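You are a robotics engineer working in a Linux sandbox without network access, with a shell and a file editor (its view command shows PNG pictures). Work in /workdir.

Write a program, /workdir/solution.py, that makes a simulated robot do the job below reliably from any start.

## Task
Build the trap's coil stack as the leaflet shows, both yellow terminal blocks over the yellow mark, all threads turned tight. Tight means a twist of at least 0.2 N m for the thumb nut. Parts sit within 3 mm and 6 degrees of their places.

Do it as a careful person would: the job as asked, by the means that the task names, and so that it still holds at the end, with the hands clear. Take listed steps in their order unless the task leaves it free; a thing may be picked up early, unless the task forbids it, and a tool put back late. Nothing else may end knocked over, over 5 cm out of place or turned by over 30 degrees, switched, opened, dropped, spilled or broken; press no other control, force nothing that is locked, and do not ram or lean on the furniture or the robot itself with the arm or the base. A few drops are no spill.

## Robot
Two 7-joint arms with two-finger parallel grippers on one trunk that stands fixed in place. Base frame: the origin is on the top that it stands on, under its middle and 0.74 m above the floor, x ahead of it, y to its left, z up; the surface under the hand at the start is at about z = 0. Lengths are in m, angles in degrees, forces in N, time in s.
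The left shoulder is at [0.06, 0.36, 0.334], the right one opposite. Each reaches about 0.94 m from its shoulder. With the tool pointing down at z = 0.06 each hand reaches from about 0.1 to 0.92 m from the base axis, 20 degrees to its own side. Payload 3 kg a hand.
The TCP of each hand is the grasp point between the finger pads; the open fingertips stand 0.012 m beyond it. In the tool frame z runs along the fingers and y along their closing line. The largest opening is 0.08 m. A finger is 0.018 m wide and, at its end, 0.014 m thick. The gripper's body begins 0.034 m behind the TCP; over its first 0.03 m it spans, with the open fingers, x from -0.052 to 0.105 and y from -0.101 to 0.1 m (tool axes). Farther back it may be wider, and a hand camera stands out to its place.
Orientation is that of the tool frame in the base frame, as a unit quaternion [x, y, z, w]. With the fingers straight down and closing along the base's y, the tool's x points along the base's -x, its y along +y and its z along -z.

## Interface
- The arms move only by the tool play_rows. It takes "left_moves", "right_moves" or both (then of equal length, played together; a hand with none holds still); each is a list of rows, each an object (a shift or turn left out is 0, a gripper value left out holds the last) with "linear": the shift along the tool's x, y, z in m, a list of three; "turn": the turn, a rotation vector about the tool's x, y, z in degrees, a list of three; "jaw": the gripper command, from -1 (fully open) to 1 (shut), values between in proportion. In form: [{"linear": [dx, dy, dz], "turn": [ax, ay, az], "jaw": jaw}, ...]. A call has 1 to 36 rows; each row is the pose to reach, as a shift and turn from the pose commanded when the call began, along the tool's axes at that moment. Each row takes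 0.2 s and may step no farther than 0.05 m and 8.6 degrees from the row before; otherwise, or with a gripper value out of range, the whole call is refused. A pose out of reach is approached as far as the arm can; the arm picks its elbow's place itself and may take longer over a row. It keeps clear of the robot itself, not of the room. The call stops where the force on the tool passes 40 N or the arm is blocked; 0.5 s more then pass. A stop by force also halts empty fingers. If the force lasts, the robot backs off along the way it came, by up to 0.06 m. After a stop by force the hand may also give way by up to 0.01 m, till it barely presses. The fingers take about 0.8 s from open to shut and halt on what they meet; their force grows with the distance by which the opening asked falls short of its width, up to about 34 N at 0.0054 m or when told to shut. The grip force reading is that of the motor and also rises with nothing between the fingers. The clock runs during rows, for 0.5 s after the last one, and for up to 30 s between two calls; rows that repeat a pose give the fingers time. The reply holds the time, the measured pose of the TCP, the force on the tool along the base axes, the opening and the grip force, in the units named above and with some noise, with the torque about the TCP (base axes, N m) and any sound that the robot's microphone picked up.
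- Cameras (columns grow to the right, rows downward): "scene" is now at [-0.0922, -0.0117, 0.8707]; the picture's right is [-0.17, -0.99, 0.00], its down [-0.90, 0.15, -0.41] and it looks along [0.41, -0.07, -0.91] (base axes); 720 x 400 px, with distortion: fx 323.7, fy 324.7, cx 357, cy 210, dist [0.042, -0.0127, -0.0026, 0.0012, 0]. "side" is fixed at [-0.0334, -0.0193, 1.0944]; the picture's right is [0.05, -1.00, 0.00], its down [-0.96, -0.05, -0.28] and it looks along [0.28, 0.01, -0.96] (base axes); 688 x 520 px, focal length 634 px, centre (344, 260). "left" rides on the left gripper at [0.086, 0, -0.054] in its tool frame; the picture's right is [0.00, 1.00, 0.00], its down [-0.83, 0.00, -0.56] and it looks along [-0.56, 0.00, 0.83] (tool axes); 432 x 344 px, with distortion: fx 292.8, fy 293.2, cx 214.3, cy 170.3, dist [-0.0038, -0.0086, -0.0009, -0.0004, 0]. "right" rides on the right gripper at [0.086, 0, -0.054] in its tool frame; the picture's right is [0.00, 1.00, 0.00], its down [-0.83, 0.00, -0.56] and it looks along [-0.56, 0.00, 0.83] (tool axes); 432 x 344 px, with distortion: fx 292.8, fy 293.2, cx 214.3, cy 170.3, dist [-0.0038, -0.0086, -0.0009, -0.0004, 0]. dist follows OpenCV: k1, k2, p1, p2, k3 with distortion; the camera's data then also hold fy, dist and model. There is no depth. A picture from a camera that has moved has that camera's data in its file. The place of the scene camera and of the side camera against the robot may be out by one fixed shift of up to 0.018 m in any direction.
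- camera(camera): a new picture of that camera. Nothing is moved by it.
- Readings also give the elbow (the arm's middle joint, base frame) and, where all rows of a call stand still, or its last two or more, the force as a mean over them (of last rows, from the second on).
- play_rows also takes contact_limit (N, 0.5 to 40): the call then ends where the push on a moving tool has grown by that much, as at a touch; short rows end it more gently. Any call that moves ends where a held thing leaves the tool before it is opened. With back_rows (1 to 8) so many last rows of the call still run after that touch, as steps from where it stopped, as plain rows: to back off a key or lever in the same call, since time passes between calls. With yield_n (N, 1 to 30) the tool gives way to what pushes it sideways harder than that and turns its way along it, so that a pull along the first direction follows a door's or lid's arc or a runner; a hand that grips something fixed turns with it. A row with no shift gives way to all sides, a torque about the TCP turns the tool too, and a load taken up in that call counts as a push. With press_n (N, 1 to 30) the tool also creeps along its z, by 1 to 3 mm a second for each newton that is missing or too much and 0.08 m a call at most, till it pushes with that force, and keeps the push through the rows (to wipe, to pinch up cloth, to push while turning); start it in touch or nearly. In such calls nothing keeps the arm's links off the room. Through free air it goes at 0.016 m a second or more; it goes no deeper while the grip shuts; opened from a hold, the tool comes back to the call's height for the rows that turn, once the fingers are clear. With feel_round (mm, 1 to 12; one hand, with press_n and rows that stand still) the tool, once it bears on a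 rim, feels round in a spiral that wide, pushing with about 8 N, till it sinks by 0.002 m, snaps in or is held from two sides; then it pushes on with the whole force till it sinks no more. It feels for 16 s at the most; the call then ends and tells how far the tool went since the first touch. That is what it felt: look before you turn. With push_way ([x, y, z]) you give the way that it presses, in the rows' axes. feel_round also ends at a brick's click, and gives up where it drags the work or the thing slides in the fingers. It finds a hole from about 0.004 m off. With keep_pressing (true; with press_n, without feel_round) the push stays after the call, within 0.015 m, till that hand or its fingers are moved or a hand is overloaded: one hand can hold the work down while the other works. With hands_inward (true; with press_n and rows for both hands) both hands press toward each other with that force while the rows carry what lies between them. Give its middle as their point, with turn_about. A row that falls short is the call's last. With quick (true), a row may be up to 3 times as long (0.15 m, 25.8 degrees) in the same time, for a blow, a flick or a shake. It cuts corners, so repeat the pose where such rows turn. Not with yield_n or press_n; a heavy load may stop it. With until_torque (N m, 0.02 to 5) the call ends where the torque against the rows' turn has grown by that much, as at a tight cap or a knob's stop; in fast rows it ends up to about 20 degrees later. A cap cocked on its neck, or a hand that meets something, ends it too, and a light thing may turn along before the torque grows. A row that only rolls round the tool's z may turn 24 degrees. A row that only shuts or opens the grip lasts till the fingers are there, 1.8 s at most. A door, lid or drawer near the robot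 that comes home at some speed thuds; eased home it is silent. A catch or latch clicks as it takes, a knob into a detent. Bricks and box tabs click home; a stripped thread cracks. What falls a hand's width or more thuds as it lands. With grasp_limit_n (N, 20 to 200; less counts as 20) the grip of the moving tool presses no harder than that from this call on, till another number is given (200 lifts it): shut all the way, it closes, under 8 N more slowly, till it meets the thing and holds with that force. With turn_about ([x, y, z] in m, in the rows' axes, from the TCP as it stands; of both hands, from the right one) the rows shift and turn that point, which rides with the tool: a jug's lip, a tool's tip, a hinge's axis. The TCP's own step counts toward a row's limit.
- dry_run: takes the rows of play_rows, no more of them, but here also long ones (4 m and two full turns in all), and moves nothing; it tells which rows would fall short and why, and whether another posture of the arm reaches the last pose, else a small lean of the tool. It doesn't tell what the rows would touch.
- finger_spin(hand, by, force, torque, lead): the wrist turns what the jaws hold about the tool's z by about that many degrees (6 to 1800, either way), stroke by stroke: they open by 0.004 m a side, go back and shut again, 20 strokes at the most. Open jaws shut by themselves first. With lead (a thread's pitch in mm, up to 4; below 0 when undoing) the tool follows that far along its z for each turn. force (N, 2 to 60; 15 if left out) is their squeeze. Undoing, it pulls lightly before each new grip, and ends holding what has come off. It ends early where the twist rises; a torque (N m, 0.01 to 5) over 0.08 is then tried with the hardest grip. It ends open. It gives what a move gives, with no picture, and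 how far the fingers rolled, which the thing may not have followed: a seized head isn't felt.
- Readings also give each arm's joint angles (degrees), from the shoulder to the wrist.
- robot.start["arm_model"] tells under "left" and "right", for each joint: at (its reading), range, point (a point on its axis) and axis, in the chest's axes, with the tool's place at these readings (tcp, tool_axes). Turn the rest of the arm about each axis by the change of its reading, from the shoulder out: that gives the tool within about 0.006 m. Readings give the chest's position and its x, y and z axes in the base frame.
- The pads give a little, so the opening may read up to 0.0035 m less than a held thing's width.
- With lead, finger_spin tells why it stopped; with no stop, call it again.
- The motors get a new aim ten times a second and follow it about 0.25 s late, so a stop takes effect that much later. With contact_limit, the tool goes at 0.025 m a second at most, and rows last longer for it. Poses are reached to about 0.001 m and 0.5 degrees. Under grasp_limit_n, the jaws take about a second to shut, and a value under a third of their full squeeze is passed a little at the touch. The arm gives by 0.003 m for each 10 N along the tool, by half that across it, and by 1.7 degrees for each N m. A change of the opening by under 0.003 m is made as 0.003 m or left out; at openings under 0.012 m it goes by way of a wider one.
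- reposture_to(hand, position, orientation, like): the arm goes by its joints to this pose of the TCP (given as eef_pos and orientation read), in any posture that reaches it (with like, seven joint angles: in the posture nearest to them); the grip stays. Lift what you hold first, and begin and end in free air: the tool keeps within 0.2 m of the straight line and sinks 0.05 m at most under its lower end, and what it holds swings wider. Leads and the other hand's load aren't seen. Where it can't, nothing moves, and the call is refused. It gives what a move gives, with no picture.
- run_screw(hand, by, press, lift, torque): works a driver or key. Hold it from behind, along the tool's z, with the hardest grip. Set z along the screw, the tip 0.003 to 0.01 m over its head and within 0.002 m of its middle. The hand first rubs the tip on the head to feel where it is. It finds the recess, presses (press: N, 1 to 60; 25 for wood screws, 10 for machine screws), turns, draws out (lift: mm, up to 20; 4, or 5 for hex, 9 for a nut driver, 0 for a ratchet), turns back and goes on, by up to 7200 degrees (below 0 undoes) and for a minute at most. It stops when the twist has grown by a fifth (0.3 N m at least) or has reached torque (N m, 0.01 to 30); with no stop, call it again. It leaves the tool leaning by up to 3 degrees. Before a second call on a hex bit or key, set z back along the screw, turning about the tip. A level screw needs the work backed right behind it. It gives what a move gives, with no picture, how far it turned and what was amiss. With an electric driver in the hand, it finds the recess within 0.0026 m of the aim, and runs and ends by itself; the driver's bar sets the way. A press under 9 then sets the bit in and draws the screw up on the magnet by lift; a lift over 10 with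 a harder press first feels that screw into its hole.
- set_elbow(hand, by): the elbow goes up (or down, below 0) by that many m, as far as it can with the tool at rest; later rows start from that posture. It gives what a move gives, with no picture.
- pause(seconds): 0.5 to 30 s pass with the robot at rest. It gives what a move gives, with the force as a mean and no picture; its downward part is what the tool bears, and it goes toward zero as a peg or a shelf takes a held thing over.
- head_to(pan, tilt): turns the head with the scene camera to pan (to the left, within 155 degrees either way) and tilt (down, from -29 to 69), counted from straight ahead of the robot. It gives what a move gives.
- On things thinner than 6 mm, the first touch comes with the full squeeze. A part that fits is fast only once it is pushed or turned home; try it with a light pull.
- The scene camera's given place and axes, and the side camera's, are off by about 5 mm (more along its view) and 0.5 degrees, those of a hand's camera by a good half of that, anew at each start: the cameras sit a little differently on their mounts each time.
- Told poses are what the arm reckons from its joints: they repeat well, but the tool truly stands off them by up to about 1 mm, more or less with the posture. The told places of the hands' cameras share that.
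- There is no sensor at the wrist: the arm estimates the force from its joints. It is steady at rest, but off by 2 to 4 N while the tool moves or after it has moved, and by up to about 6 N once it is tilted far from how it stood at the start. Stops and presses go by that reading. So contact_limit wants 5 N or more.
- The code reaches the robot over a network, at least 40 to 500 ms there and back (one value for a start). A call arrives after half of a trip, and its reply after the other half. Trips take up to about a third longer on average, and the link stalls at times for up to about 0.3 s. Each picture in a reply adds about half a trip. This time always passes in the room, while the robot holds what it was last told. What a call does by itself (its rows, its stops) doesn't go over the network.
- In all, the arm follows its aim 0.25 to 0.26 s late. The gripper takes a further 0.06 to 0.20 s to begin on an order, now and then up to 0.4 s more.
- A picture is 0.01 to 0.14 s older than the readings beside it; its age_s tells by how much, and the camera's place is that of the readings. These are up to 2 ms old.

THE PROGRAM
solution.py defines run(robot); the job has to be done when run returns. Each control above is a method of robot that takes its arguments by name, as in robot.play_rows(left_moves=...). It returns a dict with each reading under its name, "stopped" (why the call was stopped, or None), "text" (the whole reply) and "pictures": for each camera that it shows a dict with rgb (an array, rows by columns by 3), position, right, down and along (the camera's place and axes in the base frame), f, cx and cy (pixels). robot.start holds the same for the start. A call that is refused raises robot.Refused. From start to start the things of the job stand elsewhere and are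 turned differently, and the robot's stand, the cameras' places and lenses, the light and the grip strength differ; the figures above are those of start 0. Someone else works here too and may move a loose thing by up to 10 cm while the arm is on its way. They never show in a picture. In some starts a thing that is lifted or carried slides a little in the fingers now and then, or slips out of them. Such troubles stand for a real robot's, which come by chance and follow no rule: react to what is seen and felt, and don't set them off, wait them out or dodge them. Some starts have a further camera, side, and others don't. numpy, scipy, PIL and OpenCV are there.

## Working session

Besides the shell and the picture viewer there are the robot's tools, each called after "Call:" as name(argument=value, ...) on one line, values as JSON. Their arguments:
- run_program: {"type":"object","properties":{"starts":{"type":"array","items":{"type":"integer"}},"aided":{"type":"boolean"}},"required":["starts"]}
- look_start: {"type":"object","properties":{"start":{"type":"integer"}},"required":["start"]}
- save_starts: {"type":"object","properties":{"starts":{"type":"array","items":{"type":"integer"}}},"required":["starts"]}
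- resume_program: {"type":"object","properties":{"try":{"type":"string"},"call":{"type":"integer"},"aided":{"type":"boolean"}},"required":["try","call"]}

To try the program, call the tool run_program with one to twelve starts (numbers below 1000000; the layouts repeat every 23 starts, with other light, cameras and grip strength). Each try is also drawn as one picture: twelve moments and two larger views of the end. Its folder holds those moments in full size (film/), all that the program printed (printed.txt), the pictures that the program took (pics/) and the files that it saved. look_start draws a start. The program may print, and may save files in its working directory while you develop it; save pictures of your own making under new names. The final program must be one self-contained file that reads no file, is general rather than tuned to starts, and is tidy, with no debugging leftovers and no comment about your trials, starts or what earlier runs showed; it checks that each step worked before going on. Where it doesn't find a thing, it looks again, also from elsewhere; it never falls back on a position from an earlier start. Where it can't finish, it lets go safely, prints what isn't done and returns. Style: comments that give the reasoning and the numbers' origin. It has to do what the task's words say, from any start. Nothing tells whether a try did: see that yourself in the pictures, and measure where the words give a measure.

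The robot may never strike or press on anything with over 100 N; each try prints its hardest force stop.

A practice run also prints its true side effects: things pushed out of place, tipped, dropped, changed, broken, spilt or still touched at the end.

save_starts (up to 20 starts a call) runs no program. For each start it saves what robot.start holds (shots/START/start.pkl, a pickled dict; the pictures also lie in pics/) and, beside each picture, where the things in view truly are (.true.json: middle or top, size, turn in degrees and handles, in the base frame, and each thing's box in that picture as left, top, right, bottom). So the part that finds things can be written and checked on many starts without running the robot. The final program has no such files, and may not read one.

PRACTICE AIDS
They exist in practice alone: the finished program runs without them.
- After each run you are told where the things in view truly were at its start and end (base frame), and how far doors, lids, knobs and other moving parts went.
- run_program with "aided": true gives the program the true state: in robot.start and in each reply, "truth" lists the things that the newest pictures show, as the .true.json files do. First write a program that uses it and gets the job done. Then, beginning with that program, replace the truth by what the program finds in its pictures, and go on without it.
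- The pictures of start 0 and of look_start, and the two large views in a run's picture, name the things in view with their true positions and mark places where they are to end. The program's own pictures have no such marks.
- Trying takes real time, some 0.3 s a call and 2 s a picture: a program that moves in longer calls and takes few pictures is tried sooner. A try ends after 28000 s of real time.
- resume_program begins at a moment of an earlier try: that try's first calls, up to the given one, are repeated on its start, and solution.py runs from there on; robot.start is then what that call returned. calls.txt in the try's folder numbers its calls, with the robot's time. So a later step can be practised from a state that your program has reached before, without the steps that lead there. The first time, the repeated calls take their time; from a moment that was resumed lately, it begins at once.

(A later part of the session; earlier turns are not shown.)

Call:
run_program(starts=[7,13,17,22])

```text
start 7: the program ran to its end; ended at 211 s after 139 calls; force stops 0; side effects: none; picture: runs/011_start7/film.png
truly, at the start (base frame, m): red coil middle [0.174, -0.062, 0.011], turned -150.0 degrees; blue coil middle [0.466, -0.512, 0.011], turned 137.0 degrees; cell cradle middle [0.433, 0.047, 0.008], turned -130.0 degrees; glass cell middle [0.145, 0.151, 0.011], turned -74.0 degrees; clamp plate middle [0.304, -0.334, 0.01], turned 27.0 degrees; spacer sleeve middle [0.247, 0.072, 0.014], turned -36.0 degrees; spacer sleeve middle [0.485, 0.268, 0.014], turned -126.0 degrees; spacer sleeve middle [0.266, 0.215, 0.014], turned 113.0 degrees; spacer sleeve middle [0.189, 0.263, 0.014], turned 142.0 degrees; thumb nut middle [0.301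, -0.636, 0.008], turned -139.0 degrees; thumb nut middle [0.193, -0.269, 0.008], turned -6.0 degrees; thumb nut middle [0.188, -0.571, 0.008], turned -171.0 degrees; leaflet middle [0.634, -0.2, 0.133], turned -86.0 degrees
truly, at the end (base frame, m): red coil middle [0.174, -0.062, 0.011], turned -150.0 degrees; blue coil middle [0.466, -0.512, 0.011], turned 137.0 degrees; cell cradle middle [0.433, 0.047, 0.008], turned -130.0 degrees; glass cell middle [0.145, 0.151, 0.011], turned -74.0 degrees; clamp plate middle [0.304, -0.334, 0.01], turned 27.0 degrees; spacer sleeve middle [0.247, 0.072, 0.014], turned -36.0 degrees; spacer sleeve middle [0.485, 0.268, 0.014], turned -126.0 degrees; spacer sleeve middle [0.266, 0.215, 0.014], turned 113.0 degrees; spacer sleeve middle [0.189, 0.263, 0.014], turned 142.0 degrees; thumb nut middle [0.301, -0.636, 0.008], turned -139.0 degrees; thumb nut middle [0.193, -0.269, 0.008], turned -6.0 degrees; thumb nut middle [0.188, -0.571, 0.008], turned -171.0 degrees; leaflet middle [0.634, -0.2, 0.133], turned -86.0 degrees; ruler middle [0.7, 0.3, 0.002], turned -86.0 degrees
OK   self 0.031 12 ('self', (0.03, 12))
OK   own 0.034 32 ('own', (0.033, 32))
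REF  self 0.009 12 ok ('self', (0.026, 12)) refused ('self', (0.009, 12))
    dry left hand would fall short: row 2, 3, 4 (row 2: the arm would meet the robot's body; short by 0.01 m and 1.0 degrees; another posture of the arm reaches the last pose)
    short [  8.25 -29.21  -6.06   2.32   1.28  -1.43] ('self', (0.022, 12))
OK   own 0.006 24 ('own', (0.006, 24))
OK   bar 0.022 13 ('bar', (0.024, 13))
REF  bar 0.011 13 ok ('bar', (0.071, 13)) refused ('bar', (0.051, 13))
    dry left hand would fall short: row 2, 3, 4 (row 2: the arm would meet the other arm; short by 0.03 m and 3.0 degrees; no clear posture reaches the last pose from here; it does with the tool turned by [-8.0, -13.0, 0.0] degrees about the base axes)
    short [ 41.21  83.19 -20.54  -5.88   1.95  -6.97] ('bar', (0.052, 13))
REF  oped 0.015 13 ok ('oped', (0.035, 13)) refused ('oped', (0.015, 13))
    dry left hand would fall short: row 3, 4 (row 3: the arm would meet the robot's body; short by 0.009 m and 1.0 degrees; no clear posture reaches the last pose from here)
    short [ -6.39  -9.74 -10.79   0.5    0.6   -0.1 ] ('oped', (0.026, 13))
OK   own 0.023 24 ('own', (0.022, 24))
OK   plate 0.039 23 ('plate', (0.039, 23))
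OK   bar 0.016 13 ('bar', (0.017, 13))
OK   plate 0.028 22 ('plate', (0.027, 22))
REF  oped 0.023 13 ok ('oped', (0.058, 13)) refused ('oped', (0.022, 13))
    dry right hand would fall short: row 4 (row 4: the arm would meet the robot's body; short by 0.007 m and 0.0 degrees; no clear posture reaches the last pose from here; it does with the tool turned by [21.0, 18.0, 11.0] degrees about the base axes)
    short [-0.11  6.36 -2.02 -0.25 -0.04  0.58] ('oped', (0.027, 13))
OK   bar 0.039 12 ('bar', (0.039, 12))
OK   oped 0.033 13 ('oped', (0.032, 13))
OK   bar 0.028 11 ('bar', (0.028, 11))
end t=211 real=173

start 13: the program ran to its end; ended at 213 s after 127 calls; force stops 0; side effects: none; picture: runs/011_start13/film.png
truly, at the start (base frame, m): red coil middle [0.099, 0.164, 0.011], turned 24.0 degrees; blue coil middle [0.477, -0.362, 0.011], turned -175.0 degrees; cell cradle middle [0.35, 0.193, 0.008], turned -99.0 degrees; glass cell middle [0.343, 0.362, 0.011], turned 53.0 degrees; clamp plate middle [0.133, -0.146, 0.01], turned 166.0 degrees; spacer sleeve middle [0.177, 0.48, 0.014], turned -56.0 degrees; spacer sleeve middle [0.23, 0.076, 0.014], turned 45.0 degrees; spacer sleeve middle [0.243, 0.006, 0.014], turned 13.0 degrees; spacer sleeve middle [0.514, 0.313, 0.014], turned 63.0 degrees; thumb nut middle [0.266, -0.263, 0.008], turned -142.0 degrees; thumb nut middle [0.337, -0.213, 0.008], turned -65.0 degrees; thumb nut middle [0.213, -0.333, 0.008], turned -68.0 degrees; thumb nut middle [0.346, -0.338, 0.008], turned -162.0 degrees; leaflet middle [0.58, -0.052, 0.133], turned -98.0 degrees; ruler middle [0.7, 0.4, 0.002], turned -86.0 degrees; tape measure middle [0.69, -0.58, 0.033], turned -70.0 degrees
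truly, at the end (base frame, m): red coil middle [0.099, 0.164, 0.011], turned 24.0 degrees; blue coil middle [0.477, -0.362, 0.011], turned -175.0 degrees; cell cradle middle [0.35, 0.193, 0.008], turned -99.0 degrees; glass cell middle [0.343, 0.362, 0.011], turned 53.0 degrees; clamp plate middle [0.133, -0.146, 0.01], turned 166.0 degrees; spacer sleeve middle [0.177, 0.48, 0.014], turned -56.0 degrees; spacer sleeve middle [0.23, 0.076, 0.014], turned 45.0 degrees; spacer sleeve middle [0.243, 0.006, 0.014], turned 13.0 degrees; spacer sleeve middle [0.514, 0.313, 0.014], turned 63.0 degrees; thumb nut middle [0.266, -0.263, 0.008], turned -142.0 degrees; thumb nut middle [0.337, -0.213, 0.008], turned -65.0 degrees; thumb nut middle [0.213, -0.333, 0.008], turned -68.0 degrees; thumb nut middle [0.346, -0.338, 0.008], turned -162.0 degrees; leaflet middle [0.58, -0.052, 0.133], turned -98.0 degrees; ruler middle [0.7, 0.4, 0.002], turned -86.0 degrees
OK   own 0.011 24 ('own', (0.01, 24))
OK   plate 0.04 27 ('plate', (0.04, 27))
OK   bar 0.029 13 ('plate', (0.029, 23))
OK   oped 0.034 24 ('oped', (0.035, 24))
OK   bar 0.013 13 ('bar', (0.012, 13))
REF  self 0.013 12 ok ('self', (0.028, 12)) refused ('self', (0.013, 12))
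    dry every row is in reach
    slid ('self', (0.02, 12))
REF  own 0.027 24 ok ('own', (0.052, 24)) refused ('own', (0.027, 24))
    dry right hand would fall short: row 4 (row 4: the arm would meet the robot's body; short by 0.006 m and 1.0 degrees; no clear posture reaches the last pose from here; it does with the tool turned by [10.0, 10.0, -4.0] degrees about the base axes)
    short [-4.08 -3.63 -2.25  0.15 -0.64  0.19] ('own', (0.031, 24))
OK   own 0.04 32 ('own', (0.039, 32))
TROUBLE foot 0.02 the right arm was stopped on its way: stopped (right hand): the arm was blocked (arm near the robot's body); the commanded pose is now the measured one
OK   bar 0.018 13 ('bar', (0.019, 13))
OK   bar 0.025 13 ('bar', (0.024, 13))
OK   plate 0.03 22 ('plate', (0.029, 22))
REF  oped 0.019 13 ok ('oped', (0.054, 13)) refused ('oped', (0.019, 13))
    dry right hand would fall short: row 4 (row 4: the arm would meet the other arm; short by 0.013 m and 2.0 degrees; no clear posture reaches the last pose from here; it does with the tool turned by [11.0, 11.0, 0.0] degrees about the base axes)
    short [ 8.5  -8.81 -8.7   0.5  -0.72  2.04] ('oped', (0.031, 13))
OK   oped 0.023 24 ('oped', (0.023, 24))
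end t=212 real=165

start 17: the program ran to its end; ended at 197 s after 138 calls; force stops 0; side effects: none; picture: runs/011_start17/film.png
truly, at the start (base frame, m): red coil middle [0.163, -0.04, 0.011], turned -133.0 degrees; blue coil middle [0.4, -0.15, 0.011], turned 67.0 degrees; cell cradle middle [0.337, 0.292, 0.008], turned 63.0 degrees; glass cell middle [0.361, 0.536, 0.011], turned 96.0 degrees; clamp plate middle [0.421, -0.311, 0.01], turned -94.0 degrees; spacer sleeve middle [0.248, 0.416, 0.014], turned -178.0 degrees; spacer sleeve middle [0.519, 0.448, 0.014], turned -77.0 degrees; spacer sleeve middle [0.483, 0.381, 0.014], turned 44.0 degrees; spacer sleeve middle [0.182, 0.441, 0.014], turned -15.0 degrees; thumb nut middle [0.39, -0.489, 0.008], turned 51.0 degrees; thumb nut middle [0.214, -0.198, 0.008], turned 103.0 degrees; thumb nut middle [0.29, -0.108, 0.008], turned -100.0 degrees; thumb nut middle [0.204, -0.273, 0.008], turned 61.0 degrees; leaflet middle [0.644, 0.03, 0.133], turned -95.0 degrees
truly, at the end (base frame, m): red coil middle [0.163, -0.04, 0.011], turned -133.0 degrees; blue coil middle [0.4, -0.15, 0.011], turned 67.0 degrees; cell cradle middle [0.337, 0.292, 0.008], turned 63.0 degrees; glass cell middle [0.361, 0.536, 0.011], turned 96.0 degrees; clamp plate middle [0.421, -0.311, 0.01], turned -94.0 degrees; spacer sleeve middle [0.248, 0.416, 0.014], turned -178.0 degrees; spacer sleeve middle [0.519, 0.448, 0.014], turned -77.0 degrees; spacer sleeve middle [0.483, 0.381, 0.014], turned 44.0 degrees; spacer sleeve middle [0.182, 0.441, 0.014], turned -15.0 degrees; thumb nut middle [0.39, -0.489, 0.008], turned 51.0 degrees; thumb nut middle [0.214, -0.198, 0.008], turned 103.0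 degrees; thumb nut middle [0.29, -0.108, 0.008], turned -100.0 degrees; thumb nut middle [0.204, -0.273, 0.008], turned 61.0 degrees; leaflet middle [0.644, 0.03, 0.133], turned -95.0 degrees; ruler middle [0.7, 0.5, 0.002], turned -86.0 degrees
OK   own 0.013 24 ('own', (0.013, 24))
REF  self 0.016 12 ok ('self', (0.03, 12)) refused ('self', (0.016, 12))
    dry every row is in reach
    slid ('self', (0.022, 12))
OK   plate 0.032 21 ('plate', (0.032, 21))
REF  own 0.041 32 ok ('own', (0.07, 32)) refused ('own', (0.041, 32))
    dry left hand would fall short: row 4 (row 4: the arm would meet the robot's body; short by 0.004 m and 0.0 degrees; no clear posture reaches the last pose from here; it does with the tool turned by [-3.0, 15.0, 0.0] degrees about the base axes)
    slid ('own', (0.043, 32))
OK   oped 0.035 13 ('oped', (0.037, 13))
OK   plate 0.043 23 ('plate', (0.042, 23))
OK   bar 0.031 13 ('bar', (0.031, 13))
OK   bar 0.02 13 ('bar', (0.021, 13))
OK   bar 0.013 13 ('bar', (0.011, 13))
REF  own 0.029 32 ok ('own', (0.059, 32)) refused ('own', (0.029, 32))
    dry right hand would fall short: row 3, 4 (row 3: the arm would meet the robot's body; short by 0.003 m and 0.0 degrees; no clear posture reaches the last pose from here; it does with the tool turned by [-11.0, 10.0, -3.0] degrees about the base axes)
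    short [-8.21 -8.31 -4.19  0.98 -1.43  0.2 ] ('own', (0.038, 32))
OK   bar 0.026 13 ('bar', (0.023, 13))
OK   oped 0.027 13 ('oped', (0.028, 13))
REF  oped 0.02 13 ok ('oped', (0.061, 13)) refused ('oped', (0.02, 13))
    dry right hand would fall short: row 4 (row 4: the arm would meet the robot's body; short by 0.004 m and 0.0 degrees; no clear posture reaches the last pose from here; it does with the tool turned by [1.0, 14.0, 5.0] degrees about the base axes)
    slid ('oped', (0.024, 13))
REF  oped 0.011 24 ok ('oped', (0.051, 24)) refused ('oped', (0.01, 24))
    dry every row is in reach
    slid ('oped', (0.01, 24))
end t=196 real=157

start 22: the program ran to its end; ended at 224 s after 142 calls; force stops 0; side effects: none; picture: runs/011_start22/film.png
truly, at the start (base frame, m): red coil middle [0.224, 0.627, 0.011], turned -102.0 degrees; blue coil middle [0.451, -0.245, 0.011], turned 58.0 degrees; cell cradle middle [0.344, 0.368, 0.008], turned 15.0 degrees; glass cell middle [0.473, 0.501, 0.011], turned -88.0 degrees; clamp plate middle [0.138, 0.045, 0.01], turned -78.0 degrees; spacer sleeve middle [0.315, 0.523, 0.014], turned -148.0 degrees; spacer sleeve middle [0.36, 0.467, 0.014], turned 167.0 degrees; spacer sleeve middle [0.467, 0.182, 0.014], turned 62.0 degrees; spacer sleeve middle [0.196, 0.24, 0.014], turned 51.0 degrees; thumb nut middle [0.471, -0.027, 0.008], turned 177.0 degrees; thumb nut middle [0.102, -0.164, 0.008], turned 86.0 degrees; thumb nut middle [0.382, -0.054, 0.008], turned -44.0 degrees; thumb nut middle [0.366, 0.015, 0.008], turned 46.0 degrees; leaflet middle [0.642, 0.068, 0.133], turned -93.0 degrees
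truly, at the end (base frame, m): red coil middle [0.224, 0.627, 0.011], turned -102.0 degrees; blue coil middle [0.451, -0.245, 0.011], turned 58.0 degrees; cell cradle middle [0.344, 0.368, 0.008], turned 15.0 degrees; glass cell middle [0.473, 0.501, 0.011], turned -88.0 degrees; clamp plate middle [0.138, 0.045, 0.01], turned -78.0 degrees; spacer sleeve middle [0.315, 0.523, 0.014], turned -148.0 degrees; spacer sleeve middle [0.36, 0.467, 0.014], turned 167.0 degrees; spacer sleeve middle [0.467, 0.182, 0.014], turned 62.0 degrees; spacer sleeve middle [0.196, 0.24, 0.014], turned 51.0 degrees; thumb nut middle [0.471, -0.027, 0.008], turned 177.0 degrees; thumb nut middle [0.102, -0.164, 0.008], turned 86.0 degrees; thumb nut middle [0.382, -0.054, 0.008], turned -44.0 degrees; thumb nut middle [0.366, 0.015, 0.008], turned 46.0 degrees
REF  own 0.016 32 ok ('own', (0.045, 32)) refused ('own', (0.016, 32))
    dry left hand would fall short: row 2, 3, 4 (row 2: the arm would meet the robot's body; short by 0.011 m and 1.0 degrees; no clear posture reaches the last pose from here; it does with the tool turned by [-1.0, 29.0, -5.0] degrees about the base axes)
    short [-16.35 -22.31 -11.15   2.73  -2.1    1.27] ('own', (0.039, 32))
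OK   bar 0.027 13 ('bar', (0.027, 13))
REF  own 0.033 27 ok ('own', (0.062, 27)) refused ('own', (0.033, 27))
    dry left hand would fall short: row 4 (row 4: the arm would meet the robot's body; short by 0.007 m and 1.0 degrees; no clear posture reaches the last pose from here; it does with the tool turned by [11.0, 10.0, 3.0] degrees about the base axes)
    short [-4.4   4.31 -2.72 -0.77 -0.81 -0.14] ('own', (0.038, 27))
OK   bar 0.014 13 ('bar', (0.015, 13))
REF  oped 0.014 13 ok ('oped', (0.042, 13)) refused ('oped', (0.014, 13))
    dry left hand would fall short: row 4 (row 4: the arm would meet the robot's body; short by 0.011 m and 2.0 degrees; no clear posture reaches the last pose from here; it does with the tool turned by [-11.0, 11.0, 0.0] degrees about the base axes)
    short [ 9.07  0.64 -6.56 -0.64 -0.17 -1.6 ] ('oped', (0.031, 13))
OK   bar 0.037 13 ('bar', (0.036, 13))
OK   bar 0.02 14 ('bar', (0.019, 14))
OK   oped 0.021 13 ('oped', (0.021, 13))
REF  oped 0.032 13 ok ('oped', (0.06, 13)) refused ('oped', (0.032, 13))
    dry every row is in reach
    slid ('oped', (0.04, 13))
REF  oped 0.04 32 ok ('oped', (0.076, 13)) refused ('oped', (0.04, 32))
    dry every row is in reach
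    slid ('oped', (0.04, 32))
REF  self 0.003 16 ok ('self', (0.028, 16)) refused ('self', (0.019, 16))
    dry left hand would fall short: row 1, 2, 3, 4 (row 1: the arm would meet the robot's body; short by 0.015 m and 2.0 degrees; no clear posture reaches the last pose from here; it does with the tool turned by [18.0, 19.0, 15.0] degrees about the base axes)
    short [24.81 64.65 -5.27 -8.95  3.86 -2.27] ('self', (0.028, 16))
REF  self 0.017 12 ok ('self', (0.033, 12)) refused ('self', (0.017, 12))
    dry every row is in reach
    slid ('self', (0.017, 12))
OK   plate 0.025 22 ('plate', (0.025, 22))
OK   plate 0.037 33 ('plate', (0.038, 33))
end t=224 real=179
```

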